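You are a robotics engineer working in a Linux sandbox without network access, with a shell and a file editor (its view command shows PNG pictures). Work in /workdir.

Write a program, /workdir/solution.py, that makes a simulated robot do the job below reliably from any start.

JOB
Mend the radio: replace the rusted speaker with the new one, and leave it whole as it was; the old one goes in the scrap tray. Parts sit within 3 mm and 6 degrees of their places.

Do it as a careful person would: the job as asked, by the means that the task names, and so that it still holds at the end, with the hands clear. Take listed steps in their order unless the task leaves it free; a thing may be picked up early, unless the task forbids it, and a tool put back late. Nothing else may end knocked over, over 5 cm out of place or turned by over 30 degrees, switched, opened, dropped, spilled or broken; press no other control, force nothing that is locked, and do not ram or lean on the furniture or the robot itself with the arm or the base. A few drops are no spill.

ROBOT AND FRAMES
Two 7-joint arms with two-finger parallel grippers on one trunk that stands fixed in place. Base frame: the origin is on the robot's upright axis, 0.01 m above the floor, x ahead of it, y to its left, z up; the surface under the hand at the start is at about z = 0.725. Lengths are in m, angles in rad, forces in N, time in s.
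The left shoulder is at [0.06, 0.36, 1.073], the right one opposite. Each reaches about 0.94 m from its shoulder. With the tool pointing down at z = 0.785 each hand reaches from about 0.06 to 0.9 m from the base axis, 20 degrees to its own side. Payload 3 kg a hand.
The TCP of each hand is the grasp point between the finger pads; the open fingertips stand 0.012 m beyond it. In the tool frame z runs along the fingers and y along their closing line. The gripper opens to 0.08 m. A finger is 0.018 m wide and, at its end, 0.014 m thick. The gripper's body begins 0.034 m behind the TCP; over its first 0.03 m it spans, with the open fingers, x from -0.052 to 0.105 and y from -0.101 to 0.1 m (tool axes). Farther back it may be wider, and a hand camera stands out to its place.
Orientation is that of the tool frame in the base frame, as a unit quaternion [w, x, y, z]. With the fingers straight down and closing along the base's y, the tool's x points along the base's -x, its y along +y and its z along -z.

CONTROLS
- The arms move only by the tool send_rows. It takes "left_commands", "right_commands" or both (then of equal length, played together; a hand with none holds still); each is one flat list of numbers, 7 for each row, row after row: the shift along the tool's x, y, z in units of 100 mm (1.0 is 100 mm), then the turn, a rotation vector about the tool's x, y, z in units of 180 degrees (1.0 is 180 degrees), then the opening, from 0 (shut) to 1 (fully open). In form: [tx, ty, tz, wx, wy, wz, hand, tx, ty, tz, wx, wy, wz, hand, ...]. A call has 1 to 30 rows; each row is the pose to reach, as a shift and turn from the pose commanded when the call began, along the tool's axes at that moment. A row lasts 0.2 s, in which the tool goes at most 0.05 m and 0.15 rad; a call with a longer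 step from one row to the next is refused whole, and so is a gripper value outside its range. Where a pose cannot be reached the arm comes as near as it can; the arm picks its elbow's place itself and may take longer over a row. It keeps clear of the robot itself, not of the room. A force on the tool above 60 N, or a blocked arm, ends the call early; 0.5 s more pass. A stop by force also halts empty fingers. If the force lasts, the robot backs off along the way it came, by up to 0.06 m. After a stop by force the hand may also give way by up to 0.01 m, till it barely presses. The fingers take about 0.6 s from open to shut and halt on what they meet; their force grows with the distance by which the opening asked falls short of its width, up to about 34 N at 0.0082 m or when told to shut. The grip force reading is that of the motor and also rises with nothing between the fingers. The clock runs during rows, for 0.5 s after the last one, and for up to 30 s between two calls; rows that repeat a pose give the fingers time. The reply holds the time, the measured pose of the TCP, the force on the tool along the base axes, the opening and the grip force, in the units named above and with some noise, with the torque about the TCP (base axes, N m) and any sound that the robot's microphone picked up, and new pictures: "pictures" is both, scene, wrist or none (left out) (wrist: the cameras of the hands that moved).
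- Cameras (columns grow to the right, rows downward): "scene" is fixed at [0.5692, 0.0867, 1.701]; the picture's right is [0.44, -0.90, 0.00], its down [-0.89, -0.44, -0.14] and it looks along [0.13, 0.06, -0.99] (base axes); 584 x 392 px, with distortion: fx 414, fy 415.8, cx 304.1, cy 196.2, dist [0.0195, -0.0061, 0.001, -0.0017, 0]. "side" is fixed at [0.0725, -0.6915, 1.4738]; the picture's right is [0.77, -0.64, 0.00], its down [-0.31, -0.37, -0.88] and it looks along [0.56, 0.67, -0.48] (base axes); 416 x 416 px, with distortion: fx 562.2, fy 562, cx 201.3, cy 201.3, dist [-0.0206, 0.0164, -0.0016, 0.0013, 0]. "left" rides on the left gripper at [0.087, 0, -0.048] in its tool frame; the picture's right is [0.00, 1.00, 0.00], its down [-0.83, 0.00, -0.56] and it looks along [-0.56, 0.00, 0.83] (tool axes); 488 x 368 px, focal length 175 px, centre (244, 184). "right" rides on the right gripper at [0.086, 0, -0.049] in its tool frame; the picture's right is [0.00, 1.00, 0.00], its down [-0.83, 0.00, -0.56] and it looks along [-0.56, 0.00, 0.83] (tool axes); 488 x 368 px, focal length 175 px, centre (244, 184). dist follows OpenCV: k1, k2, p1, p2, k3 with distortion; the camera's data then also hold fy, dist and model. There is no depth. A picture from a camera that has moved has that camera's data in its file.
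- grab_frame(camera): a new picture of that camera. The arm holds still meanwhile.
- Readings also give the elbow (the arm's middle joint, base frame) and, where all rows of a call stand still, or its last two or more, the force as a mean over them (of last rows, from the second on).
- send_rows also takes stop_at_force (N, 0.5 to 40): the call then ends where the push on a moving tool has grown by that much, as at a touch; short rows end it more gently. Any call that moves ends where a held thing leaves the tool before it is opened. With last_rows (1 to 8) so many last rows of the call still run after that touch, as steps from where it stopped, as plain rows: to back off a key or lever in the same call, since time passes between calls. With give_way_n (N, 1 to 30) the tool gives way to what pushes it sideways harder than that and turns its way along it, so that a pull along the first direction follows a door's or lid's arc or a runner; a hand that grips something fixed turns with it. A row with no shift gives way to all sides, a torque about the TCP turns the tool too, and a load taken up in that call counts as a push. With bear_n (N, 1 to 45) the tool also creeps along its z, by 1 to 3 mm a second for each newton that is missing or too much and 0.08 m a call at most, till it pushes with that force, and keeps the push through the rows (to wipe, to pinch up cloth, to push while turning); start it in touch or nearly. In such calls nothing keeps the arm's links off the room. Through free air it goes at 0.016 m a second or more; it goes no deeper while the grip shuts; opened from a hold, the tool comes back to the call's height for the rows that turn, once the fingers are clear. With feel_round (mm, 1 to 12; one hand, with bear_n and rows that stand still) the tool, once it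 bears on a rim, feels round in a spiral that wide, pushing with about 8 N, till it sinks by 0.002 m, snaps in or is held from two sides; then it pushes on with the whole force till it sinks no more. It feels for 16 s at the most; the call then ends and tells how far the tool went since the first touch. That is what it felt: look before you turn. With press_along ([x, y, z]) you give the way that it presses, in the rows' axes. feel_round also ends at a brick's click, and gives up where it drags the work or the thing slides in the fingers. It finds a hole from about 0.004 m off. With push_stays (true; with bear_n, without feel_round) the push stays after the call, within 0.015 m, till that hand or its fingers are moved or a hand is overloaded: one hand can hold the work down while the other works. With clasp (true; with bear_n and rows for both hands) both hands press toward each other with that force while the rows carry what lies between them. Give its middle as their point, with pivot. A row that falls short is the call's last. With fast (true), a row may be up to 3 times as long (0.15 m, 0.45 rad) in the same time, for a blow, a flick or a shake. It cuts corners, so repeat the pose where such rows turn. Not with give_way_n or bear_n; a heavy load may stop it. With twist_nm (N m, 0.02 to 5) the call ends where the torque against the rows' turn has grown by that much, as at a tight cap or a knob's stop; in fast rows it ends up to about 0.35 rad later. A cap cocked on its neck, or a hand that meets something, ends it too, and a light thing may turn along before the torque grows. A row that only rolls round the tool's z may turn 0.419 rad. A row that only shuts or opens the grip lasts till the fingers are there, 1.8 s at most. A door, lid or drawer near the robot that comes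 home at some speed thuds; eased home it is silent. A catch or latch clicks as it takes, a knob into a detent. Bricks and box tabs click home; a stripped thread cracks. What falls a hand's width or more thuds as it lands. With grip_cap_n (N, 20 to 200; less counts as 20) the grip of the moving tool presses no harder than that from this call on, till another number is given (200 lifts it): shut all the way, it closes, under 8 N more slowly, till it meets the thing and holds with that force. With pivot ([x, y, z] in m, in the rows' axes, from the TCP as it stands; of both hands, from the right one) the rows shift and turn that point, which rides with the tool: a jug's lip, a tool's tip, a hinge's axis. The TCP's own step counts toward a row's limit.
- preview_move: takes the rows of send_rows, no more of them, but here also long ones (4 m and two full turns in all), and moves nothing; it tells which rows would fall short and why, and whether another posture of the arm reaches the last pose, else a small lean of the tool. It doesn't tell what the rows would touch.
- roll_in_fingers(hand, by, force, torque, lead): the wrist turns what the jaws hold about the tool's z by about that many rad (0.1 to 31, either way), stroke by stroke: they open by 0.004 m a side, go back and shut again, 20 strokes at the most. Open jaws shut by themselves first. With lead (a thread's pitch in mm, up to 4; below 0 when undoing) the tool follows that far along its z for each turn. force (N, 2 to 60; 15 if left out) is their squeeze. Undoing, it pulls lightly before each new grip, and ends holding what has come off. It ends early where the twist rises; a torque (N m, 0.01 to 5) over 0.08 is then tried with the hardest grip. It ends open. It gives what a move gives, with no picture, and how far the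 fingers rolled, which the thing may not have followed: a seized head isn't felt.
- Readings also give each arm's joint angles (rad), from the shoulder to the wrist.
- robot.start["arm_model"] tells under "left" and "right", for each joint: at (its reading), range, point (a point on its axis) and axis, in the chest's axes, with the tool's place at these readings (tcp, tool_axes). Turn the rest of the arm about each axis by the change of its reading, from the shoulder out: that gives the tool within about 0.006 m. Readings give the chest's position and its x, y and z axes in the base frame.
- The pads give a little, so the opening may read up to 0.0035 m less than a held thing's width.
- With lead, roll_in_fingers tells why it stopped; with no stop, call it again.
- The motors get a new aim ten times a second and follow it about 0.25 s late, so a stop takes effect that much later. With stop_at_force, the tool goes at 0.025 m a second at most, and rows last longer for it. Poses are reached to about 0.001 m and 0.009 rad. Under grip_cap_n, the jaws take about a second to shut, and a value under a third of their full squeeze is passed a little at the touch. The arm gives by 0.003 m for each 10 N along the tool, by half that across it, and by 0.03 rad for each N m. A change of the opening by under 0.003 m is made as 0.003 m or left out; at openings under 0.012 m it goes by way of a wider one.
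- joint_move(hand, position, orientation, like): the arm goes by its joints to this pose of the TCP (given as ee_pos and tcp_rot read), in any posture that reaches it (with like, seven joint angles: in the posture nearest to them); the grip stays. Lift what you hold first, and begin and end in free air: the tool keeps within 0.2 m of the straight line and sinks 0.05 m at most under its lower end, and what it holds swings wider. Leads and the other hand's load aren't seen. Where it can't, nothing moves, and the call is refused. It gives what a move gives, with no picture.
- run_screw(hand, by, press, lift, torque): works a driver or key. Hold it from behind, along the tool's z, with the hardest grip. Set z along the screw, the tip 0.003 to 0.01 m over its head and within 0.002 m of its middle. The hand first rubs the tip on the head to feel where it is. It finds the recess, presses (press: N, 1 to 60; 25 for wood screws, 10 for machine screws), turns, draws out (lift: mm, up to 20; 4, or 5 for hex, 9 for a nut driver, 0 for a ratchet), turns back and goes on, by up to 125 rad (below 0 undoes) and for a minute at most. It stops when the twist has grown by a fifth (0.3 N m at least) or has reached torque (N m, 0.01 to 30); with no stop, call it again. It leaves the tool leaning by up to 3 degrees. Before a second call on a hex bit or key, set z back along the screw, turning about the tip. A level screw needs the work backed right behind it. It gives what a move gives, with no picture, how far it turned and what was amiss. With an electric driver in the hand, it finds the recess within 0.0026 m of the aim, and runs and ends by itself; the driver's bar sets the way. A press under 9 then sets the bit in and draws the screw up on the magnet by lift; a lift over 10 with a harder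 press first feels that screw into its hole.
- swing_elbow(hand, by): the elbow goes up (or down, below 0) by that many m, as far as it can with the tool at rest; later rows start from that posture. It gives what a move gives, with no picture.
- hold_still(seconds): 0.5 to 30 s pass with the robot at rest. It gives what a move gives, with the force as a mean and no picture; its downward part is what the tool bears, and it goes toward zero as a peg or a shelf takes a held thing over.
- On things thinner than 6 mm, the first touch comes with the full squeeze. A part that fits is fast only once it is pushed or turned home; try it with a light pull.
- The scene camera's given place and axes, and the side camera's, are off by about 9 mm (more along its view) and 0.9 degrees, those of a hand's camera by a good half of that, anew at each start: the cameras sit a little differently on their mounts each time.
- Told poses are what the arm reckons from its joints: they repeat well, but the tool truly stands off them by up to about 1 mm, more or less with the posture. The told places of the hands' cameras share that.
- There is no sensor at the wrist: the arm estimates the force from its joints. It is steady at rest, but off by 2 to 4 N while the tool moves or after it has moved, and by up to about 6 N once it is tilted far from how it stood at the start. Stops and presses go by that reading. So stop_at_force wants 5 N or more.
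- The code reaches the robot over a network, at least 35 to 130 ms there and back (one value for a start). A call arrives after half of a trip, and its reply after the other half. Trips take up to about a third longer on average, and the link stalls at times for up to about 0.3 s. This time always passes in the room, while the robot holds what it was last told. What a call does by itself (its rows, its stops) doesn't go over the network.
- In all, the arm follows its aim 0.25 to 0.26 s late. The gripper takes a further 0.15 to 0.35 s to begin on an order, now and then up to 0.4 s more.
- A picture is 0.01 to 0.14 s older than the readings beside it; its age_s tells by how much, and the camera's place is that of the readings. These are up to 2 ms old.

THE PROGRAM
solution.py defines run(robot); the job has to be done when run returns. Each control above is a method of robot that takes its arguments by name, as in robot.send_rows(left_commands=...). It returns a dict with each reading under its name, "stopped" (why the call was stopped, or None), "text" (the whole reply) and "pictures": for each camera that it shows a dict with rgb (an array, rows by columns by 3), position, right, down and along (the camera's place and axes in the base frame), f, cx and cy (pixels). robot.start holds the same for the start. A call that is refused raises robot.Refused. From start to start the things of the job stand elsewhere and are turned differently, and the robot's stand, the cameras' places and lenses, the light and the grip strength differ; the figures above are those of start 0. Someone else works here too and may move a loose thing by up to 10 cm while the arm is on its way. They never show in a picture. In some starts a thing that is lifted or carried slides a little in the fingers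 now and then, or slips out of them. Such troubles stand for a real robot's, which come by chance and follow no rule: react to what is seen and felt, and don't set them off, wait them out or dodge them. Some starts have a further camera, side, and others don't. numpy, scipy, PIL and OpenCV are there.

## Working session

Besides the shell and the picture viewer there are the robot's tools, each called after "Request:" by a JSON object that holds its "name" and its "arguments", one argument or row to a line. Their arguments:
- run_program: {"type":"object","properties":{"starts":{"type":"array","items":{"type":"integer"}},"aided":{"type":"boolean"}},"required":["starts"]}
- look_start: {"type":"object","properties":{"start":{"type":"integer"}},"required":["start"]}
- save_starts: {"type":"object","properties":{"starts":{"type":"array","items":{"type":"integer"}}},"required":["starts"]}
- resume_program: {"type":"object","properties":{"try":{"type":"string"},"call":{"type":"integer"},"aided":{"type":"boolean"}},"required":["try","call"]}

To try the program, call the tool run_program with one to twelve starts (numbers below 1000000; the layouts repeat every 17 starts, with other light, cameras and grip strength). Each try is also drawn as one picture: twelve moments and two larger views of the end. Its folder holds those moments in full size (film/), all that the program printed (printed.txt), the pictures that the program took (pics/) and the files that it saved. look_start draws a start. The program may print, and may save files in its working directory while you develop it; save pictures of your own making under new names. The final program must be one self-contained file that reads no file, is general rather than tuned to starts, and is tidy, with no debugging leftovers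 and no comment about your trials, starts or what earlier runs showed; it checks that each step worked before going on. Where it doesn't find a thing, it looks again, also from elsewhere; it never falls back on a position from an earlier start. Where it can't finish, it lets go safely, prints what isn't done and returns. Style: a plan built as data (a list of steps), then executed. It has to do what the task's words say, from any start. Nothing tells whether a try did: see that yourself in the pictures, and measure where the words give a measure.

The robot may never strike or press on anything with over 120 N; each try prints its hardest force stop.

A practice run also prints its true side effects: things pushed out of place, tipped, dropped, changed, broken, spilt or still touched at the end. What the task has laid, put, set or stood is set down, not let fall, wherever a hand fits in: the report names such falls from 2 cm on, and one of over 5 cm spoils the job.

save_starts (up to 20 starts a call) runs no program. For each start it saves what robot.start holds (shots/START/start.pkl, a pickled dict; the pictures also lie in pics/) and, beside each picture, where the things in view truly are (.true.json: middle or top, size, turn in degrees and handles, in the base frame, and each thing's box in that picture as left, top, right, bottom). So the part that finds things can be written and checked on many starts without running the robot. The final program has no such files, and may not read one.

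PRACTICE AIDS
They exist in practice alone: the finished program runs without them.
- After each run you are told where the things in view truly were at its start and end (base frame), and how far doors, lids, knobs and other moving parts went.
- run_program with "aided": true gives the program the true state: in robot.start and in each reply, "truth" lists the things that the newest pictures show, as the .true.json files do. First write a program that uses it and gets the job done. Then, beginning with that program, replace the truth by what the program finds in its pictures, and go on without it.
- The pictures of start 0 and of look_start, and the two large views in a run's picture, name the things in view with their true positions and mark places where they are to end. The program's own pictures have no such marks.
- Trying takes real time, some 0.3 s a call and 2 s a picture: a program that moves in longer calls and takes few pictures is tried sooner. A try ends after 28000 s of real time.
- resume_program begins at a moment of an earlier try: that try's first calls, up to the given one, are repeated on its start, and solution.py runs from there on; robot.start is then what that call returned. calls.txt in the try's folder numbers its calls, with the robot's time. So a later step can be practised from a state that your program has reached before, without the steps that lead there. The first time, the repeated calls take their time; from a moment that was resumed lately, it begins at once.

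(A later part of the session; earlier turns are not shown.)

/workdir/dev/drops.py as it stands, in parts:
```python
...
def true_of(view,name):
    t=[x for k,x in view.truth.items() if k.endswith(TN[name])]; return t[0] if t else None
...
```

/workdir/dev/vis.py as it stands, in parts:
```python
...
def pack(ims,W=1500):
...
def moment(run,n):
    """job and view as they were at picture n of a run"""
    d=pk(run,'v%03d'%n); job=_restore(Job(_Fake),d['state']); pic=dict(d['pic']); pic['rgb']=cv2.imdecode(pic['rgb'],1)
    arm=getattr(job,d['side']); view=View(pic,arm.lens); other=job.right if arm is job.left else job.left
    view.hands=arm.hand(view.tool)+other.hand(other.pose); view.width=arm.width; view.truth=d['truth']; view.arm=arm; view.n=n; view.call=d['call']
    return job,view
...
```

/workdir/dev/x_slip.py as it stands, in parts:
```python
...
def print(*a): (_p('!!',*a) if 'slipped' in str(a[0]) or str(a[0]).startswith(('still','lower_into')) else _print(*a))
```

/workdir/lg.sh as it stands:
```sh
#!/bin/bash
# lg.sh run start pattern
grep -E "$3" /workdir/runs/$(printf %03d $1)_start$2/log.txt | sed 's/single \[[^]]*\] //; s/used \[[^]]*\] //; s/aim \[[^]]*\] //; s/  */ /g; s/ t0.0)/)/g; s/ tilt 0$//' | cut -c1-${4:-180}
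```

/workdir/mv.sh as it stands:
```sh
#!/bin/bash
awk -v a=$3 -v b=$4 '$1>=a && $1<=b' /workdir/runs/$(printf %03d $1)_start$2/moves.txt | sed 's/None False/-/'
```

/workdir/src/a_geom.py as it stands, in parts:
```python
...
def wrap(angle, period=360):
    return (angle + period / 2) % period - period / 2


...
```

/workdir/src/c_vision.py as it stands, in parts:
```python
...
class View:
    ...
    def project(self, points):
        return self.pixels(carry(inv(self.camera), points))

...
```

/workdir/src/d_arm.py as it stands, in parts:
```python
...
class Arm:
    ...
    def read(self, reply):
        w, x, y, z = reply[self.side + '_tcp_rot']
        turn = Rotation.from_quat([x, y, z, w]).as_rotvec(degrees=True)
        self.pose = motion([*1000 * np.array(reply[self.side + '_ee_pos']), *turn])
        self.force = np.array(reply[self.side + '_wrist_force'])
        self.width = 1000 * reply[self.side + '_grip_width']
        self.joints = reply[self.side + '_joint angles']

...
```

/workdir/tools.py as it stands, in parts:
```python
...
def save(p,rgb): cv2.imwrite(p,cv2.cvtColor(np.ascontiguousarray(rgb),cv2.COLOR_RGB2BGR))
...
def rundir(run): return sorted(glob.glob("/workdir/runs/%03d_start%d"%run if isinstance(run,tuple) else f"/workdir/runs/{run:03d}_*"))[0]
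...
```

Request:
{"name": "run_program", "arguments": {
  "starts": [116,117,118,119],
  "aided": true
}}

```text
start 116: the program ran to its end; ended at 1007 s after 573 calls; force stops 0; side effects: none; picture: runs/036_start116/film.png
truly, at the start (base frame, m): new speaker middle [0.641, 0.07, 0.75], turned -82.0 degrees; radio chassis middle [0.786, 0.219, 0.795], turned -92.0 degrees; flat battery pack middle [0.785, 0.193, 0.797], turned -92.0 degrees; belt clip middle [0.788, 0.256, 0.813], turned -92.0 degrees; scrap tray top [0.695, 0.443, 0.747], turned -92.0 degrees; log book middle [0.593, -0.264, 0.752], turned -88.0 degrees; scrap tray middle [0.695, 0.443, 0.755], turned -92.0 degrees
truly, at the end (base frame, m): new speaker middle [0.785, 0.187, 0.762], turned -84.0 degrees; radio chassis middle [0.786, 0.218, 0.795], turned -92.0 degrees; flat battery pack middle [0.785, 0.193, 0.797], turned -93.0 degrees; belt clip middle [0.789, 0.256, 0.813], turned -91.0 degrees; rusted speaker middle [0.696, 0.446, 0.754], turned -126.0 degrees; scrap tray top [0.696, 0.443, 0.747], turned -92.0 degrees; scrap tray middle [0.696, 0.443, 0.755], turned -92.0 degrees; yellow t-shirt middle [0.777, -0.4, 0.748], its own corners (two of the hem, then the upper outer ends) [[0.999, -0.13, 0.745], [0.979, -0.627, 0.745], [0.639, -0.762, 0.746], [0.936, -0.109, 0.746]], the middle of its top edge [0.907, -0.493, 0.749], 61% lying open; log book middle [0.593, -0.264, 0.752], turned -88.0 degrees; radio housing middle [0.787, 0.274, 0.783], turned -93.0 degrees; torch middle [0.779, -0.751, 0.786], turned -92.0 degrees; earpiece case middle [0.859, -0.745, 0.755], turned -92.0 degrees
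[573] The radio is mended.
calls 573 pics 130 sim 1007 real 870

start 117: the program ran to its end; ended at 501 s after 265 calls; force stops 0; side effects: mend case was pushed out of place; picture: runs/036_start117/film.png
truly, at the start (base frame, m): new speaker middle [0.735, -0.078, 0.741], turned -118.0 degrees; radio chassis middle [0.815, 0.149, 0.781], turned -96.0 degrees; flat battery pack middle [0.813, 0.126, 0.783], turned -96.0 degrees; belt clip middle [0.819, 0.183, 0.797], turned -96.0 degrees; scrap tray top [0.739, 0.379, 0.738], turned -96.0 degrees; log book middle [0.589, -0.319, 0.743], turned -92.0 degrees
truly, at the end (base frame, m): new speaker middle [0.597, -0.128, 0.741], turned -117.0 degrees; radio chassis middle [0.7, 0.087, 0.773], turned -96.0 degrees; flat battery pack middle [0.697, 0.064, 0.776], turned -96.0 degrees; belt clip middle [0.62, 0.192, 0.74], turned -96.0 degrees; scrap tray top [0.739, 0.379, 0.738], turned -96.0 degrees; scrap tray middle [0.739, 0.379, 0.745], turned -96.0 degrees; yellow t-shirt middle [0.764, -0.468, 0.739], its own corners (two of the hem, then the upper outer ends) [[1.003, -0.213, 0.736], [0.95, -0.708, 0.736], [0.601, -0.82, 0.737], [0.942, -0.188, 0.737]], the middle of its top edge [0.888, -0.569, 0.74], 61% lying open; log book middle [0.589, -0.319, 0.743], turned -92.0 degrees; radio housing middle [0.704, 0.137, 0.762], turned -96.0 degrees; earpiece case middle [0.823, -0.817, 0.746], turned -96.0 degrees
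[123] take out battery: stopped in row 1 (right hand): the held thing left the tool; the commanded pose is now the measured one
[143] take out battery: the battery does not come off
[167] take out battery: the battery does not come off
[189] take out battery: the battery does not come off
[211] take out battery: the battery does not come off
[234] take out battery: the battery does not come off
[257] take out battery: the battery does not come off
[265] UNWIND left [-1.126, 0.365, 0.956] [-0.808, 0.264, 0.616]
[265] Not done: take out battery, take out chassis, take out can, take out board, take out ring, scrap old speaker, put in new speaker, put in ring, put in 
calls 265 pics 35 sim 501 real 441

start 118: the program ran to its end; ended at 1299 s after 558 calls; force stops 0; side effects: mend case was pushed out of place; mend old was dropped, not set down; picture: runs/036_start118/film.png
truly, at the start (base frame, m): new speaker middle [0.709, 0.02, 0.74], turned -65.0 degrees; radio chassis middle [0.774, 0.253, 0.784], turned -89.0 degrees; flat battery pack middle [0.774, 0.228, 0.786], turned -89.0 degrees; belt clip middle [0.774, 0.29, 0.801], turned -89.0 degrees; scrap tray top [0.671, 0.472, 0.737], turned -89.0 degrees; scrap tray middle [0.671, 0.472, 0.745], turned -89.0 degrees; radio housing middle [0.772, 0.308, 0.772], turned -89.0 degrees; log book middle [0.605, -0.239, 0.741], turned -85.0 degrees
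truly, at the end (base frame, m): new speaker middle [0.709, 0.02, 0.74], turned -65.0 degrees; speaker retainer middle [0.753, 0.58, 0.738], turned -82.0 degrees; circuit board middle [0.772, 0.486, 0.739], turned -90.0 degrees; shield can middle [0.635, -0.081, 0.739], turned -90.0 degrees; radio chassis middle [0.619, 0.634, 0.743], turned -93.0 degrees; flat battery pack middle [0.62, 0.016, 0.742], turned -90.0 degrees; belt clip middle [0.578, 0.329, 0.739], turned -89.0 degrees; rusted speaker middle [0.652, 0.481, 0.744], turned -85.0 degrees; scrap tray top [0.649, 0.505, 0.737], turned -77.0 degrees; scrap tray middle [0.649, 0.505, 0.745], turned -77.0 degrees; yellow t-shirt middle [0.796, -0.365, 0.738], its own corners (two of the hem, then the upper outer ends) [[1.004, -0.084, 0.735], [1.01, -0.582, 0.735], [0.676, -0.734, 0.736], [0.94, -0.066, 0.736]], the middle of its top edge [0.931, -0.451, 0.739], 61% lying open; log book middle [0.605, -0.239, 0.741], turned -85.0 degrees; radio housing middle [0.644, 0.216, 0.763], turned -90.0 degrees; torch middle [0.816, -0.716, 0.78], turned -89.0 degrees; earpiece case middle [0.896, -0.705, 0.744], turned -89.0 degrees
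[310] scrap old speaker: the old speaker is not to be seen
[346] scrap old speaker: the old speaker is not to be seen
[395] scrap old speaker: the old speaker is not to be seen
[431] scrap old speaker: the old speaker is not to be seen
[467] scrap old speaker: the old speaker is not to be seen
[471] UNWIND left [0.653, 0.342, -0.899] [-0.796, 0.264, 0.602]
[511] scrap old speaker: the old speaker is not to be seen
[553] scrap old speaker: the old speaker is not to be seen
[558] Not done: scrap old speaker, put in new speaker, put in ring, put in board, put in can, put in chassis, put in battery, put in clip, radio to holder, 
calls 558 pics 194 sim 1299 real 1189

start 119: the program ran to its end; ended at 931 s after 538 calls; force stops 0; side effects: none; picture: runs/036_start119/film.png
truly, at the start (base frame, m): new speaker middle [0.674, 0.047, 0.732], turned -121.0 degrees; radio chassis middle [0.806, 0.1, 0.772], turned -100.0 degrees; flat battery pack middle [0.802, 0.077, 0.774], turned -100.0 degrees; belt clip middle [0.813, 0.133, 0.787], turned -100.0 degrees; scrap tray top [0.748, 0.334, 0.729], turned -100.0 degrees; log book middle [0.546, -0.35, 0.734], turned -96.0 degrees; scrap tray middle [0.748, 0.334, 0.736], turned -100.0 degrees; radio housing middle [0.814, 0.149, 0.761], turned -100.0 degrees
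truly, at the end (base frame, m): new speaker middle [0.801, 0.072, 0.742], turned -130.0 degrees; radio chassis middle [0.806, 0.1, 0.772], turned -100.0 degrees; flat battery pack middle [0.802, 0.077, 0.774], turned -101.0 degrees; belt clip middle [0.812, 0.133, 0.787], turned -101.0 degrees; rusted speaker middle [0.745, 0.341, 0.735], turned -90.0 degrees; scrap tray top [0.748, 0.334, 0.729], turned -100.0 degrees; yellow t-shirt middle [0.709, -0.511, 0.73], its own corners (two of the hem, then the upper outer ends) [[0.967, -0.275, 0.727], [0.876, -0.765, 0.727], [0.52, -0.85, 0.728], [0.908, -0.246, 0.728]], the middle of its top edge [0.824, -0.622, 0.731], 61% lying open; log book middle [0.546, -0.35, 0.734], turned -96.0 degrees; scrap tray middle [0.748, 0.334, 0.736], turned -100.0 degrees; radio housing middle [0.814, 0.149, 0.761], turned -100.0 degrees
[309] HANDOVER ring
[481] radio to holder: the radio came to rest too high
[538] The radio is mended.
calls 538 pics 109 sim 931 real 841
```

```bash
cd /workdir; ./mv.sh 36 117 108 146 | sed 's/ j .*//; s/ y[-0-9.]* t/ t/g'; grep -h "POP battery" runs/0[23]*/log.txt | awk '{printf "%s ",$4}'; echo;  grep -h "POP chassis" runs/0[23]*/log.txt | awk '{printf "%s ",$4}'
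```

```text
108 right move 5 7 False aim (701.0 90.3 787.6 t35.0) pose (700.6 90.6 787.3 t35.0) F -0 -0 -1.9 w 69.3
109 right move 2 - aim (700.9 90.3 787.5 t35.0) pose (700.7 90.4 787.4 t35.0) F 0 -1 -1.6 w 53.4
110 left move 4 - aim (704.7 121.7 792.5 t40.1) pose (705.1 121.9 797.3 t40.2) F -4 1 13.1 w 0.0
111 right move 2 - aim (700.9 90.3 789.2 t35.0) pose (700.7 90.4 787.4 t35.0) F 3 0 -5.3 w 53.4
112 left move 3 - aim (704.0 121.8 789.5 t40.1) pose (705.1 121.9 797.3 t40.3) F -3 0 18.9 w 0.0
113 right move 2 - aim (701.4 90.3 791.7 t35.0) pose (700.7 90.4 787.4 t35.0) F 4 2 -10.6 w 53.4
114 left move 3 - aim (703.5 121.9 785.8 t40.1) pose (705.1 121.8 797.2 t40.4) F -7 1 28.1 w 0.0
115 right move 2 - aim (702.0 90.6 794.1 t35.0) pose (701.5 90.1 787.8 t34.9) F 2 -2 -20.0 w 53.4
116 left move 4 - aim (702.6 122.0 780.8 t40.1) pose (705.8 121.9 797.2 t40.4) F -7 1 38.5 w 0.0
117 left move 2 - aim (701.5 122.1 779.0 t40.1) pose (705.7 122.0 797.2 t40.3) F -4 -0 39.6 w 0.0
118 left move 2 - aim (701.0 122.0 777.6 t40.1) pose (705.7 122.0 797.2 t40.4) F -2 -2 43.0 w 0.0
119 right move 2 - aim (702.4 90.4 796.6 t35.0) pose (701.7 90.4 787.8 t34.8) F 2 -3 -27.1 w 53.4
120 left move 3 - aim (700.7 121.7 773.7 t40.1) pose (705.7 122.1 797.1 t40.4) F -7 1 52.7 w 0.0
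121 right move 2 - aim (702.7 90.0 799.0 t35.0) pose (701.7 90.3 787.7 t34.9) F 6 0 -31.6 w 53.4
124 left move 6 - aim (706.7 122.3 854.1 t40.3) pose (706.7 122.6 853.9 t40.3) F -1 -1 0.6 w 0.0
125 right move 6 - aim (704.0 90.8 853.9 t34.9) pose (703.7 90.4 853.3 t34.9) F 0 -1 -1.8 w 0.0
126 right move 14 - aim (619.9 -480.0 954.2 t0.0) pose (619.8 -480.1 954.2 t0.1) F 2 0 -1.7 w 0.0
127 left move 16 - aim (727.9 84.1 826.8 t16.0) pose (728.1 84.0 827.0 t16.0) F -2 -2 0.4 w 80.0
129 left move 16 - aim (704.7 122.6 839.2 t40.0) pose (704.5 122.4 839.6 t39.9) F -2 -1 0.2 w 80.0
130 left move 4 - aim (704.8 122.7 838.9 t40.0) pose (704.7 122.7 838.5 t39.9) F -1 -1 0.8 w 0.0
131 right move 17 - aim (701.2 91.2 827.8 t35.0) pose (701.8 91.0 828.2 t35.1) F 0 -1 -1.2 w 69.9
132 left move 7 9 False aim (704.8 122.8 807.0 t40.0) pose (704.9 123.3 806.9 t39.9) F -1 1 1.0 w 0.0
133 left move 6 7 True aim (704.8 122.8 797.4 t40.0) pose (705.5 123.1 797.4 t39.9) F -1 1 2.2 w 0.0
134 right move 1 - aim (701.1 91.2 827.9 t35.0) pose (701.4 91.2 828.0 t35.2) F 0 -0 -0.5 w 69.9
135 right move 6 9 False aim (701.1 91.3 802.3 t35.0) pose (701.2 91.3 802.2 t35.2) F -1 -1 -0.9 w 69.9
136 right move 5 7 False aim (701.0 91.5 787.7 t35.1) pose (701.0 92.0 787.9 t35.2) F 1 -1 -0.9 w 69.9
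137 right move 2 - aim (701.0 91.5 787.6 t35.1) pose (700.9 91.6 787.2 t35.2) F 1 -1 -1.8 w 53.6
138 left move 4 - aim (704.7 123.0 792.6 t40.0) pose (704.9 122.4 797.1 t39.9) F -4 2 13.0 w 0.0
139 right move 2 - aim (701.1 91.3 790.0 t35.1) pose (701.0 91.1 790.0 t35.2) F 1 -1 -2.4 w 53.6
140 left move 2 - aim (704.1 123.3 791.2 t40.0) pose (705.0 122.4 797.1 t40.0) F -3 0 14.7 w 0.0
141 right move 2 - aim (701.2 91.0 792.3 t35.1) pose (701.0 90.7 791.9 t35.2) F 0 -1 -3.0 w 53.6
142 right move 2 - aim (701.0 90.8 794.9 t35.1) pose (700.7 90.6 795.3 t35.2) F 1 -1 -2.9 w 53.6
143 right move 4 - aim (701.0 91.5 787.4 t35.2) pose (701.2 91.4 787.7 t35.2) F 0 -1 -2.1 w 53.6
144 right move 2 - aim (701.0 91.5 787.5 t35.2) pose (701.0 91.4 788.0 t35.2) F 0 0 -1.0 w 59.7
145 left move 7 - aim (704.1 123.4 854.1 t39.9) pose (704.1 123.4 853.8 t39.9) F -2 -0 2.8 w 0.0
146 right move 7 - aim (700.9 91.4 854.1 t35.2) pose (700.8 91.3 853.8 t35.2) F 1 0 -1.9 w 59.7
-4.3 -1.8 -4.4 -27.7 -9.5 -33.3 -26.2 -30.8 -22.2 -9.1 -27.8 -5.0 -11.8 -21.9 -12.4 -29.0 -14.1 -2.9 -19.7 -19.6 -19.1 -10.0 -19.9 -20.6 -10.6 -15.7 -20.6 -16.6 -17.6 -9.3 -19.7 
-12.1 -13.9 -1.2 -9.0 -17.2 -26.4 -12.0 -4.3 -3.6 -32.2 -15.0 -4.1 -23.3 -3.4 -12.0 -13.1 -17.9 -18.9 -11.6 -7.6 -4.6 -11.4 -7.1 -5.8 -9.4 -11.2 -6.7 -21.4 
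```

```bash
cd /workdir; ./lg.sh 36 118 . | sed -n '/STEP scrap/,$p' | grep -v -E "settle|track v[0-9]* radio" | head -32
```

```text
 256 == STEP scrap old speaker t=453 real 408 cpu 47
 258 track v58 old speaker True (647.6 132.0 737.0 y-0.6) joint [ 0.94 1.08 -0. ] e0.61 c0.86 e0.61 c0.89 TRUE d[1.6 1. 0.4] yaw+0.0
 261 still v59 old speaker True e0.53 c0.78 TRUE d[1.6 1. 0.4] yaw+0.0
 263 grasp old speaker left (0, 4, 21.7, 0, 0) dw -0.7 off [-0.05 0.24 0.11]
 266 tray score 0.36
 267 text: ['heard: thud']
 267 INJECT old speaker travel 8 14
 268 !! scrap old speaker: the load slipped out of the left hand
 276 lie v63 old speaker False c0.06 e0.46 tilt 0 at [ 2. 324. 11.] alt c0.02 t180 TRUE d[-0.1 1.5 0.6] yaw+0.0
 292 lie v71 old speaker False c0.12 e0.51 tilt 0 at [ 2. 324. 11.] alt c0.06 t180 TRUE d[0. 1.2 0.4] yaw+0.0
 298 lie v74 old speaker False c0.08 e0.53 tilt 0 at [ 2. 323. 11.] alt c-0.01 t173 TRUE d[-0.3 0.4 0.7] yaw+0.0
 304 lie v77 old speaker False c0.10 e0.50 tilt 0 at [ 2. 323. 11.] alt c0.04 t180 TRUE d[-0. 0.5 0.7] yaw+0.0
 310 lie v80 old speaker False c0.14 e0.51 tilt 0 at [ 2. 324. 11.] alt c0.05 t180 TRUE d[-0.2 0.8 0.6] yaw+0.0
 310 !! scrap old speaker: the old speaker is not to be seen
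 318 lie v83 old speaker False c0.11 e0.50 tilt 0 at [ 3. 324. 11.] alt c0.06 t180 TRUE d[-0. 1.3 0.8] yaw+0.0
 334 lie v91 old speaker False c0.14 e0.53 tilt 0 at [ 4. 324. 10.] alt c0.07 t180 TRUE d[0.1 1. 0.4] yaw+0.0
 340 lie v94 old speaker False c0.19 e0.56 tilt 0 at [ 3. 323. 11.] alt c0.10 t180 TRUE d[-0.3 0.3 0.6] yaw+0.0
 346 lie v97 old speaker False c0.17 e0.55 tilt 0 at [ 12. 323. 10.] alt c0.08 t180 TRUE d[-0.1 0.4 0.2] yaw+0.0
 346 !! scrap old speaker: the old speaker is not to be seen
 355 lie v100 old speaker False c0.15 e0.53 tilt 0 at [ 12. 324. 11.] alt c0.09 t180 TRUE d[-0.3 1.2 1.1] yaw+0.0
 371 lie v108 old speaker False c0.21 e0.56 tilt 0 at [ 12. 323. 10.] alt c0.12 t180 TRUE d[-0.1 0.9 0.1] yaw+0.0
 377 lie v111 old speaker False c0.10 e0.54 tilt 0 at [ 12. 323. 11.] alt c0.02 t180 TRUE d[-0.3 0.3 0.4] yaw+0.0
 383 lie v114 old speaker False c0.13 e0.55 tilt 0 at [ 6. 324. 11.] alt c0.03 t180 TRUE d[-0.1 0.5 0.4] yaw+0.0
 389 lie v117 old speaker True c0.26 e0.61 tilt 0 at [ 15. 327. 11.] alt c0.19 t180 TRUE d[-1.2 0.9 0.7] yaw+0.0
 395 lie v120 old speaker False c0.15 e0.53 tilt 0 at [ 4. 324. 10.] alt c0.08 t180 TRUE d[-0.5 0.9 0.3] yaw+0.0
 395 !! scrap old speaker: the old speaker is not to be seen
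 403 lie v123 old speaker False c0.06 e0.47 tilt 0 at [ 3. 324. 11.] alt c-0.01 t180 TRUE d[-0.6 1.2 0.6] yaw+0.0
 419 lie v131 old speaker False c0.11 e0.50 tilt 0 at [ 4. 324. 10.] alt c0.04 t180 TRUE d[-0.4 0.8 0.3] yaw+0.0
 425 lie v134 old speaker False c0.18 e0.60 tilt 0 at [ 2. 325. 10.] alt c0.05 t180 TRUE d[-0.7 0. 0.2] yaw+0.0
 431 lie v137 old speaker False c0.11 e0.50 tilt 0 at [ 3. 325. 10.] alt c0.02 t180 TRUE d[-0.3 0.2 -0.1] yaw+0.0
 431 !! scrap old speaker: the old speaker is not to be seen
 439 lie v140 old speaker False c0.00 e0.44 tilt 0 at [ 3. 324. 10.] alt c-0.03 t105 TRUE d[-0.4 1.1 -0.3] yaw+0.0
```

```bash
cd /workdir; ./lg.sh 36 117 . | grep -E "^ ?12[1-3] "; cat runs/0[23]*/log.txt | grep -o "heard: [^']*" | sort | uniq -c; grep -h -A3 "let_go old speaker" runs/0[23]*/log.txt | grep -E "track|tray" | sed -E 's/.*(e0.[0-9]+ c-?0.[0-9]+) TRUE.*/\1/; s/.*tray score/T/' | tr '\n' ';'; cd dev; cat > tmpv.py <<'E'
from drops import *
ims=[]
for run,ns in (((36,118),(61,62,63)),((35,104),None),((35,107),None),((35,112),None),((35,113),None),((36,116),None),((36,119),None)):
    if not ns: ns=[int(re.findall(r'track v(\d+) old speaker',open(rundir(run)+'/log.txt').read())[-1])]
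    for n in ns:
        job,v=moment(run,n); t=true_of(v,'old speaker'); c3=np.array(t['centre'])*1000; c=v.project(c3[None])[0]
        im=cv2.getRectSubPix(v.rgb,(110,110),tuple(map(float,c))); ims.append(cv2.resize((255*np.clip(im/230,0,1)**.75).astype(np.uint8),(330,330),interpolation=cv2.INTER_CUBIC))
        hsv=cv2.cvtColor(v.smooth/200,cv2.COLOR_RGB2HSV); a=np.arange(0,6.28,0.2)
        def ring(r,z): p=np.round(v.project(c3+np.c_[r*np.cos(a),r*np.sin(a),0*a+z])).astype(int); h=hsv[p[:,1],p[:,0]]; h[:,0]=wrap(h[:,0]); return '%s s%.2f v%.2f'%(np.percentile(h[:,0],(15,50,85)).round(),*np.median(h[:,1:],0))
        print(run[1],n,'top',ring(6,6),'rim',ring(17,-2),'tray',ring(26,-6))
save('/workdir/tmp/a.png',pack(ims,1700))
E
python3 tmpv.py
```

```text
 122 text: ['heard: pop', 'stopped in row 2 (right hand): the held thing left the tool; the commanded pose is now the measured one']
 122 !! take out battery: the load slipped out of the right hand
 123 text: ['stopped in row 1 (right hand): the held thing left the tool; the commanded pose is now the measured one']
 123 !! take out battery: stopped in row 1 (right hand): the held thing left the tool; the commanded pose is now the measured one
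     98 heard: pop
    100 heard: snap
      6 heard: thud
e0.93 c0.97;e0.98 c0.61;e0.91 c0.98;e0.98 c0.63;e0.73 c0.50;e0.93 c0.91;e0.66 c0.94;e0.95 c0.82;e0.64 c0.97;e0.98 c0.79;e0.57 c0.88;e0.96 c0.85;e0.60 c0.50;e0.98 c0.78;e0.87 c0.51;e0.96 c0.80;e0.76 c0.50;e0.93 c0.92; 223  track v40 old speaker True (720.3 433.8 743.9 y-0.0 t0.0) single [-0.55 -0.36  0.    0.  ] joint [-0.55 -0.36  0.  ] e0.67 c1.00 e0.66 c1.00 TRUE d[-0.7  0.8 -0.6] yaw+0.0 tilt 0;e0.94 c0.92;e0.85 c0.99;e0.97 c0.82;e0.64 c0.92;e0.96 c0.77;T 0.72;e0.67 c0.49;T 0.84;e0.58 c0.96;T 0.73;e0.68 c0.49;T 0.79;e0.59 c0.51;T 0.83;e0.66 c0.97;T 0.83;e0.73 c0.50;e0.90 c0.98;e0.90 c0.95;T 0.81;e0.75 c0.92;T 0.73;e0.70 c0.92;118 61 top [20. 21. 21.] s0.53 v0.43 rim [20. 20. 21.] s0.60 v0.38 tray [5. 6. 8.] s0.68 v0.41
118 62 top [20. 21. 21.] s0.53 v0.41 rim [19. 20. 21.] s0.59 v0.36 tray [5. 7. 7.] s0.67 v0.38
118 63 top [20. 21. 22.] s0.53 v0.42 rim [20. 21. 22.] s0.60 v0.38 tray [6. 7. 9.] s0.69 v0.41
104 46 top [19. 20. 22.] s0.57 v0.36 rim [18. 21. 22.] s0.62 v0.35 tray [6. 8. 9.] s0.80 v0.43
107 40 top [20. 21. 22.] s0.58 v0.41 rim [20. 21. 22.] s0.64 v0.39 tray [6. 7. 8.] s0.75 v0.42
112 43 top [14. 15. 15.] s0.55 v0.47 rim [11. 14. 16.] s0.64 v0.46 tray [2. 2. 3.] s0.76 v0.52
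113 48 top [21. 22. 22.] s0.53 v0.47 rim [21. 23. 24.] s0.60 v0.46 tray [ 8.  9. 10.] s0.79 v0.49
116 56 top [16. 17. 17.] s0.55 v0.43 rim [17. 18. 19.] s0.61 v0.41 tray [4. 5. 8.] s0.74 v0.39
119 50 top [16. 17. 17.] s0.52 v0.42 rim [13. 17. 19.] s0.62 v0.40 tray [4. 4. 5.] s0.74 v0.47
```

View /workdir/tmp/a.png

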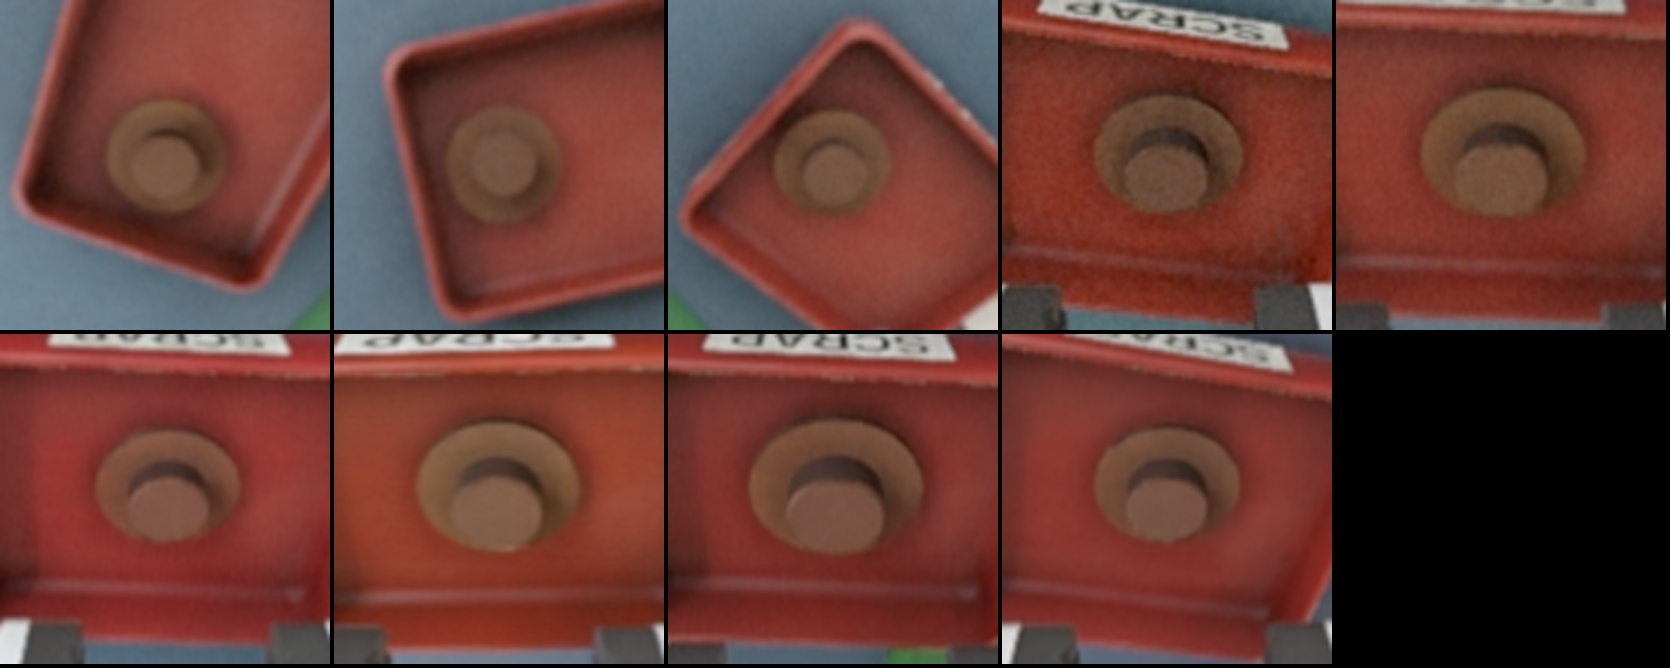

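```bash
cd /workdir; for s in 116 119; do ./lg.sh 36 $s 'INJECT|lie v|PINCH|pinched|LAID|HANDOVER|DRAG|too high|SLID|False touch|rests .* True True' | sed 's/ alt c/ alt/; s/TRUE d//' | cut -c1-120; done
```

```text
 31 lie v14 new speaker True c0.69 e0.98 tilt 0 at [-139. -155. -2.] alt0.50 t180 [0.3 0.1 0.3] yaw+0.0
 171 INJECT board travel 23 30
 180 lie v38 board True c0.86 e0.92 tilt 0 at [116. 397. 4.] alt0.48 t180 [-0.3 -0. -1.4] yaw-0.5
 186 lie v41 board True c0.93 e0.92 tilt 0 at [117. 397. 4.] alt0.54 t180 [-0.1 0.2 -1.4] yaw-0.5
 208 INJECT old speaker travel 14 22
 217 lie v49 old speaker True c0.78 e0.92 tilt 0 at [ 80. 221. 6.] alt0.63 t180 [0.3 0.3 0.1] yaw+0.0
 325 INJECT chassis travel 0 4
 334 lie v77 chassis True c0.74 e0.95 tilt 6 at [11. 7. 59.] alt0.68 t174 [ 0.6 -0.3 1.3] yaw-0.1 tilt 6
 335 PINCH left chassis cost 6 (674.7 187.6 829.0 y-3.1 t6.0) w38.8 o52.8 d9.0
 338 pinched w37.9 [-0.31 -0.64 8.74]
 348 lie v80 chassis True c0.63 e0.97 tilt 13 at [104. 107. 31.] alt0.50 t167 [-0.5 0.1 0.8] yaw-0.0 tilt 14
 349 PINCH left chassis cost 5 (766.5 286.1 799.9 y3.0 t1.3) w38.8 o52.8 d9.0
 352 pinched w37.8 [ 0.11 -0.43 9.17]
 368 INJECT chassis travel 0 1
 378 lie v86 chassis True c0.77 e0.98 tilt 0 at [-2. -1. 45.] alt0.67 t180 [ 0.3 -0. 1.1] yaw+0.2
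 379 PINCH left chassis cost 12 (661.4 166.6 812.5 y87.2 t24.0) w29.4 o43.4 d9.0
 382 pinched w28.8 [ 0.35 -0.25 8.62]
 453 INJECT clip travel 19 26
 462 lie v100 clip True c0.47 e0.92 tilt 0 at [-121. 50. 6.] alt0.13 t0 [-0.5 0.8 0.1] yaw-0.8
 468 lie v103 clip True c0.51 e0.98 tilt 0 at [-120. 50. 7.] alt0.17 t174 [-0.2 0.4 0.5] yaw-0.6
 477 INJECT clip travel 11 12
 486 lie v108 clip True c0.62 e0.93 tilt 0 at [ 1. 37. 62.] alt0.22 t180 [0.2 0.7 1. ] yaw+0.4
 486 rests clip True True
 498 INJECT radio lift 0 4
 501 INJECT radio travel 0 12
 511 lie v113 radio False c-0.25 e0.12 tilt 174 at [-52. -34. -16.] alt-0.25 t180 [ 26. -66.8 2.9] yaw+10.9
 527 lie v121 radio True c0.56 e0.81 tilt 1 at [-81. 32. -13.] alt-0.02 t0 [-0.2 -0.2 1. ] yaw+0.1
 541 !! lower_into radio False touch at [-0.36 0.08 15.58 -0.13 0.08 -0.11]
 550 !! lower_into radio False touch at [-1.1 0.1 15.67 0.09 0.09 -0.02]
 31 lie v14 new speaker True c0.73 e0.98 tilt 0 at [-120. -78. -1.] alt0.55 t180 [-1. 0.3 0.1] yaw+0.0
 39 INJECT new speaker lift 0 4
 92 INJECT clip lift 3 4
 101 lie v28 clip True c0.69 e0.93 tilt 0 at [ 0. 33. 56.] alt0.37 t180 [-0.8 0.1 0.1] yaw-0.2
 101 rests clip True True
 110 INJECT clip travel 6 9
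 119 lie v33 clip True c0.72 e0.98 tilt 0 at [-84. 51. 6.] alt0.34 t172 [-1.2 0.1 0.1] yaw-0.3
 271 INJECT ring travel 8 16
 280 lie v59 ring True c0.78 e0.91 tilt 0 at [ 7. -88. 4.] alt0.47 t180 [-0.9 0.2 -1. ] yaw+0.0
 289 INJECT ring travel 2 10
 298 lie v64 ring True c0.75 e0.93 tilt 180 at [ 5. -87. 4.] alt0.27 t180 [-0.5 0. -1.1] yaw+0.0 tilt 180
 304 lie v67 ring True c0.78 e0.93 tilt 180 at [ 5. -87. 4.] alt0.35 t180 [-0.7 0.3 -0.9] yaw+0.0 tilt 180
 305 PINCH left ring cost 41 (681.3 1.3 745.6 y-110.4) w38.2 o52.2 d7.9
 308 pinched w36.8 [ 0.28 -0.15 7.67]
 309 !! HANDOVER ring
 313 PINCH right ring cost 8 (689.9 67.4 914.7 y90.0 t90.0) w28.1 o42.1 d6.6
 316 pinched w27.3 [ 0.1 -0.29 6.94]
 353 INJECT board travel 19 30
 465 INJECT radio travel 5 11
 471 !! lower_into radio False touch at [ 1.32 -0.04 26.86 -0.09 0.16 0.25]
 476 !! lower_into radio False touch at [ 1.25 0.34 27.09 -0.14 -0.08 0.17]
 481 !! radio to holder: the radio came to rest too high
 489 lie v100 radio True c0.75 e0.81 tilt 0 at [-2. 49. 30.] alt-0.26 t146 [-1. 0.5 -0.7] yaw-0.3
 504 !! lower_into radio False touch at [ 1.3 0.68 12.78 -0.17 -0.06 0.21]
 510 !! lower_into radio False touch at [ 1.31 0.93 12.25 0.22 -0.38 0.22]
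```

```bash
cd /workdir; ./mv.sh 36 119 499 511 | sed 's/ j .*//; s/ left move//'; ./mv.sh 36 116 538 551 | sed 's/ j .*//; s/ left move//'; ./lg.sh 36 116 'held v.*radio|let_go radio|lower_into radio' | tail -8
```

```text
500 1 - aim (813.1 139.8 790.7 y-100.8 t0.1) pose (812.7 139.6 790.8 y-101.0 t0.1) F -1 -1 -5.5 w 59.5
501 2 7 False aim (812.9 139.8 782.7 y-100.9 t0.1) pose (812.6 139.9 782.8 y-101.0 t0.1) F 0 -2 -4.2 w 59.5
502 1 - aim (813.2 139.7 782.5 y-100.7 t0.1) pose (813.2 139.5 782.3 y-100.6 t0.4) F -1 -2 -4.6 w 59.5
503 7 7 True aim (813.2 139.7 779.2 y-100.7 t0.1) pose (814.5 140.4 779.2 y-100.6 t0.3) F -0 -2 -4.0 w 59.5
504 5 - aim (813.2 139.7 802.1 y-100.7 t0.2) pose (813.2 139.7 801.8 y-100.6 t0.3) F 0 -2 -4.1 w 59.5
505 4 - aim (813.2 140.0 792.5 y-100.7 t0.1) pose (813.2 140.3 792.4 y-100.6 t0.3) F 1 0 -5.2 w 59.5
507 1 - aim (813.5 140.8 790.8 y-100.7 t0.2) pose (813.7 140.7 791.0 y-100.6 t0.3) F 1 -1 -5.4 w 59.5
508 3 7 False aim (813.4 140.7 782.9 y-100.7 t0.2) pose (813.3 140.7 783.1 y-100.6 t0.3) F 0 -2 -4.3 w 59.5
509 8 7 True aim (813.4 140.7 779.0 y-100.7 t0.2) pose (814.3 140.5 779.0 y-100.6 t0.5) F -1 -2 -2.9 w 59.5
510 5 - aim (813.6 140.8 802.1 y-100.6 t0.2) pose (814.0 140.9 802.2 y-100.6 t0.3) F 0 -1 -6.2 w 59.5
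511 23 - aim (611.4 -112.7 774.4 y-100.8 t0.2) pose (611.0 -112.7 773.8 y-100.9 t0.2) F 0 -0 -5.4 w 59.5
538 1 - aim (787.6 263.4 814.4 y-92.5 t0.1) pose (787.8 263.9 814.2 y-92.3 t0.4) F -2 -1 -0.8 w 66.6
539 2 7 False aim (787.5 263.3 806.4 y-92.6 t0.1) pose (787.3 263.3 806.2 y-92.8 t0.2) F -2 -1 -1.3 w 66.6
540 8 7 True aim (787.5 263.3 804.3 y-92.6 t0.1) pose (787.3 263.3 804.3 y-92.8 t0.1) F -1 -2 0.4 w 66.6
541 5 - aim (787.5 263.3 829.0 y-92.6 t0.1) pose (787.4 263.2 828.9 y-92.8 t0.2) F -1 -2 -3.1 w 66.6
542 4 - aim (787.6 263.2 814.9 y-92.7 t0.0) pose (787.8 263.3 815.1 y-92.8 t0.2) F -1 -1 -1.8 w 66.6
544 1 - aim (787.5 263.4 814.1 y-92.7 t0.1) pose (787.6 263.9 813.5 y-92.8 t0.2) F -1 -0 -1.1 w 66.6
545 2 7 False aim (787.5 263.6 806.3 y-92.7 t0.1) pose (787.5 263.9 806.7 y-92.8 t0.2) F -1 -1 -2.5 w 66.6
546 1 - aim (787.6 263.1 806.3 y-92.7 t0.0) pose (787.9 262.7 806.3 y-92.8 t0.1) F -1 -1 -2.2 w 66.6
547 1 - aim (787.6 263.1 806.3 y-92.7 t0.0) pose (787.9 262.7 806.2 y-92.8 t0.1) F -1 -1 -2.2 w 66.6
548 1 - aim (787.4 263.3 806.3 y-92.7 t0.0) pose (787.4 263.6 806.1 y-92.8 t0.1) F -1 -1 -1.7 w 66.6
549 8 7 True aim (787.4 263.3 804.4 y-92.7 t0.0) pose (786.4 263.3 804.4 y-92.8 t0.1) F -2 -1 -1.0 w 66.6
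550 5 - aim (787.2 263.4 829.0 y-92.7 t0.0) pose (786.7 263.4 828.7 y-92.8 t0.1) F -1 -1 -2.6 w 66.6
551 12 - aim (661.1 187.7 796.6 y-92.7 t0.0) pose (661.3 187.3 796.4 y-92.8 t0.1) F -2 -0 -2.3 w 66.6
 537 held v124 radio wide [-0.01 0.18 0.64] e0.53 c0.46 e0.51 c0.48 TRUE d[1. 0. 1.] yaw+1.1
 541 !! lower_into radio False touch at [-0.36 0.08 15.58 -0.13 0.08 -0.11]
 543 held v125 radio wide [-0.05 -0.19 0.09] e0.54 c0.44 e0.54 c0.44 TRUE d[ 0.6 -0.7 1.2] yaw+0.7
 550 !! lower_into radio False touch at [-1.1 0.1 15.67 0.09 0.09 -0.02]
 552 let_go radio (659.8 143.3 743.8 y-2.3) held at [-0.08 0.06 0.47 0.09 0.09 -0.02] push 0.9
 565 held v129 radio wide [0.7 2.54 4.15] e0.42 c0.47 e0.29 c0.46 TRUE d[0.3 0.9 0.9] yaw+0.6
 568 lower_into radio True touch at [ 0.78 -0.41 0.59 0.09 -0.11 0.03]
 568 let_go radio (786.4 219.3 751.8 y-2.3) held at [ 0.78 -0.41 0.59 0.09 -0.11 0.03] push 3.1
```

```bash
cd /workdir; for f in $(grep -l "left the tool" runs/0[23]*/log.txt); do d=$(dirname $f); for n in $(grep "text.*left the tool" $f | awk '{print $1}'); do echo "$d $n: $(awk -v n=$n '$1>=n-1 && $1<=n+2' $d/moves.txt | sed -E 's/^([0-9]+) (.)[a-z]+ ([a-z_]+).*pose \([-0-9.]+ [-0-9.]+ ([0-9.]+).* F [-0-9]+ [-0-9]+ ([-0-9.]+) w ([0-9.]+).*/\1\2 \3 z\4 F\5 w\6;/' | tr '\n' ' ')"; done; done; ./lg.sh 29 110 . | sed -n '/^ 361/,/^ 385/p' | grep -v settle | cut -c1-150
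```

```text
runs/026_start104 90: 91 left open_to 2 None False aim (645.0 334.0 824.9 y-98.5 t22.5) pose (645.1 334.0 824.7 y-98.5 t22.4) push 0.1 w 0.0 92 left rise 4 None False aim (645.0 334.0 857.2 y-98.5 t22.5) pose (644.7 333.3 857.3 y-98.6 t22.3) push -0.9 w 0.0 
runs/029_start103 107: 106l stand_by z949.8 F-0.6 w0.0; 108r open_to z814.8 F0.5 w0.0; 109l rise z949.3 F-0.6 w0.0; 
runs/029_start108 361: 360l rise z782.8 F-4.2 w62.5; 362l open_to z803.4 F1.5 w0.0; 363l rise z869.7 F0.4 w0.0; 
runs/029_start108 374: 373l open_to z765.9 F2.0 w62.5; 375l open_to z804.9 F1.7 w0.0; 376l rise z870.2 F-1.6 w0.0; 
runs/029_start109 252: 251l rise z772.3 F-1.6 w30.5; 253l open_to z831.1 F-0.3 w0.0; 254l rise z880.1 F-1.5 w0.0; 
runs/029_start114 41: 40l rise z770.4 F-2.4 w21.9; 42l open_to z779.5 F-0.3 w0.0; 43l rise z875.1 F-1.2 w0.0; 
runs/030_start114 47: 46l rise z813.2 F-5.4 w66.8; 48l open_to z817.8 F7.8 w0.0; 49l rise z871.5 F-0.6 w0.0; 
runs/035_start113 144: 143l rise z835.2 F-1.9 w27.5; 145l rise z860.1 F-0.6 w0.0; 146r rise z959.1 F-0.6 w39.7; 
runs/035_start113 158: 157l rise z806.4 F-1.4 w35.8; 159l rise z860.6 F-0.2 w0.0; 160r rise z959.1 F-1.9 w39.7; 
runs/036_start116 340: 339l move z840.3 F0.3 w37.9; 341l move z863.1 F0.5 w0.0; 342r move z964.0 F-1.2 w41.8; 
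runs/036_start116 503: 502l move z815.9 F-0.5 w28.6; 504l move z865.3 F-0.5 w0.0; 505r move z964.2 F0.0 w41.8; 
runs/036_start117 122: 121r move z787.7 F-31.6 w53.4; 124l move z853.9 F0.6 w0.0; 
runs/036_start117 123: 124l move z853.9 F0.6 w0.0; 125r move z853.3 F-1.8 w0.0; 
```

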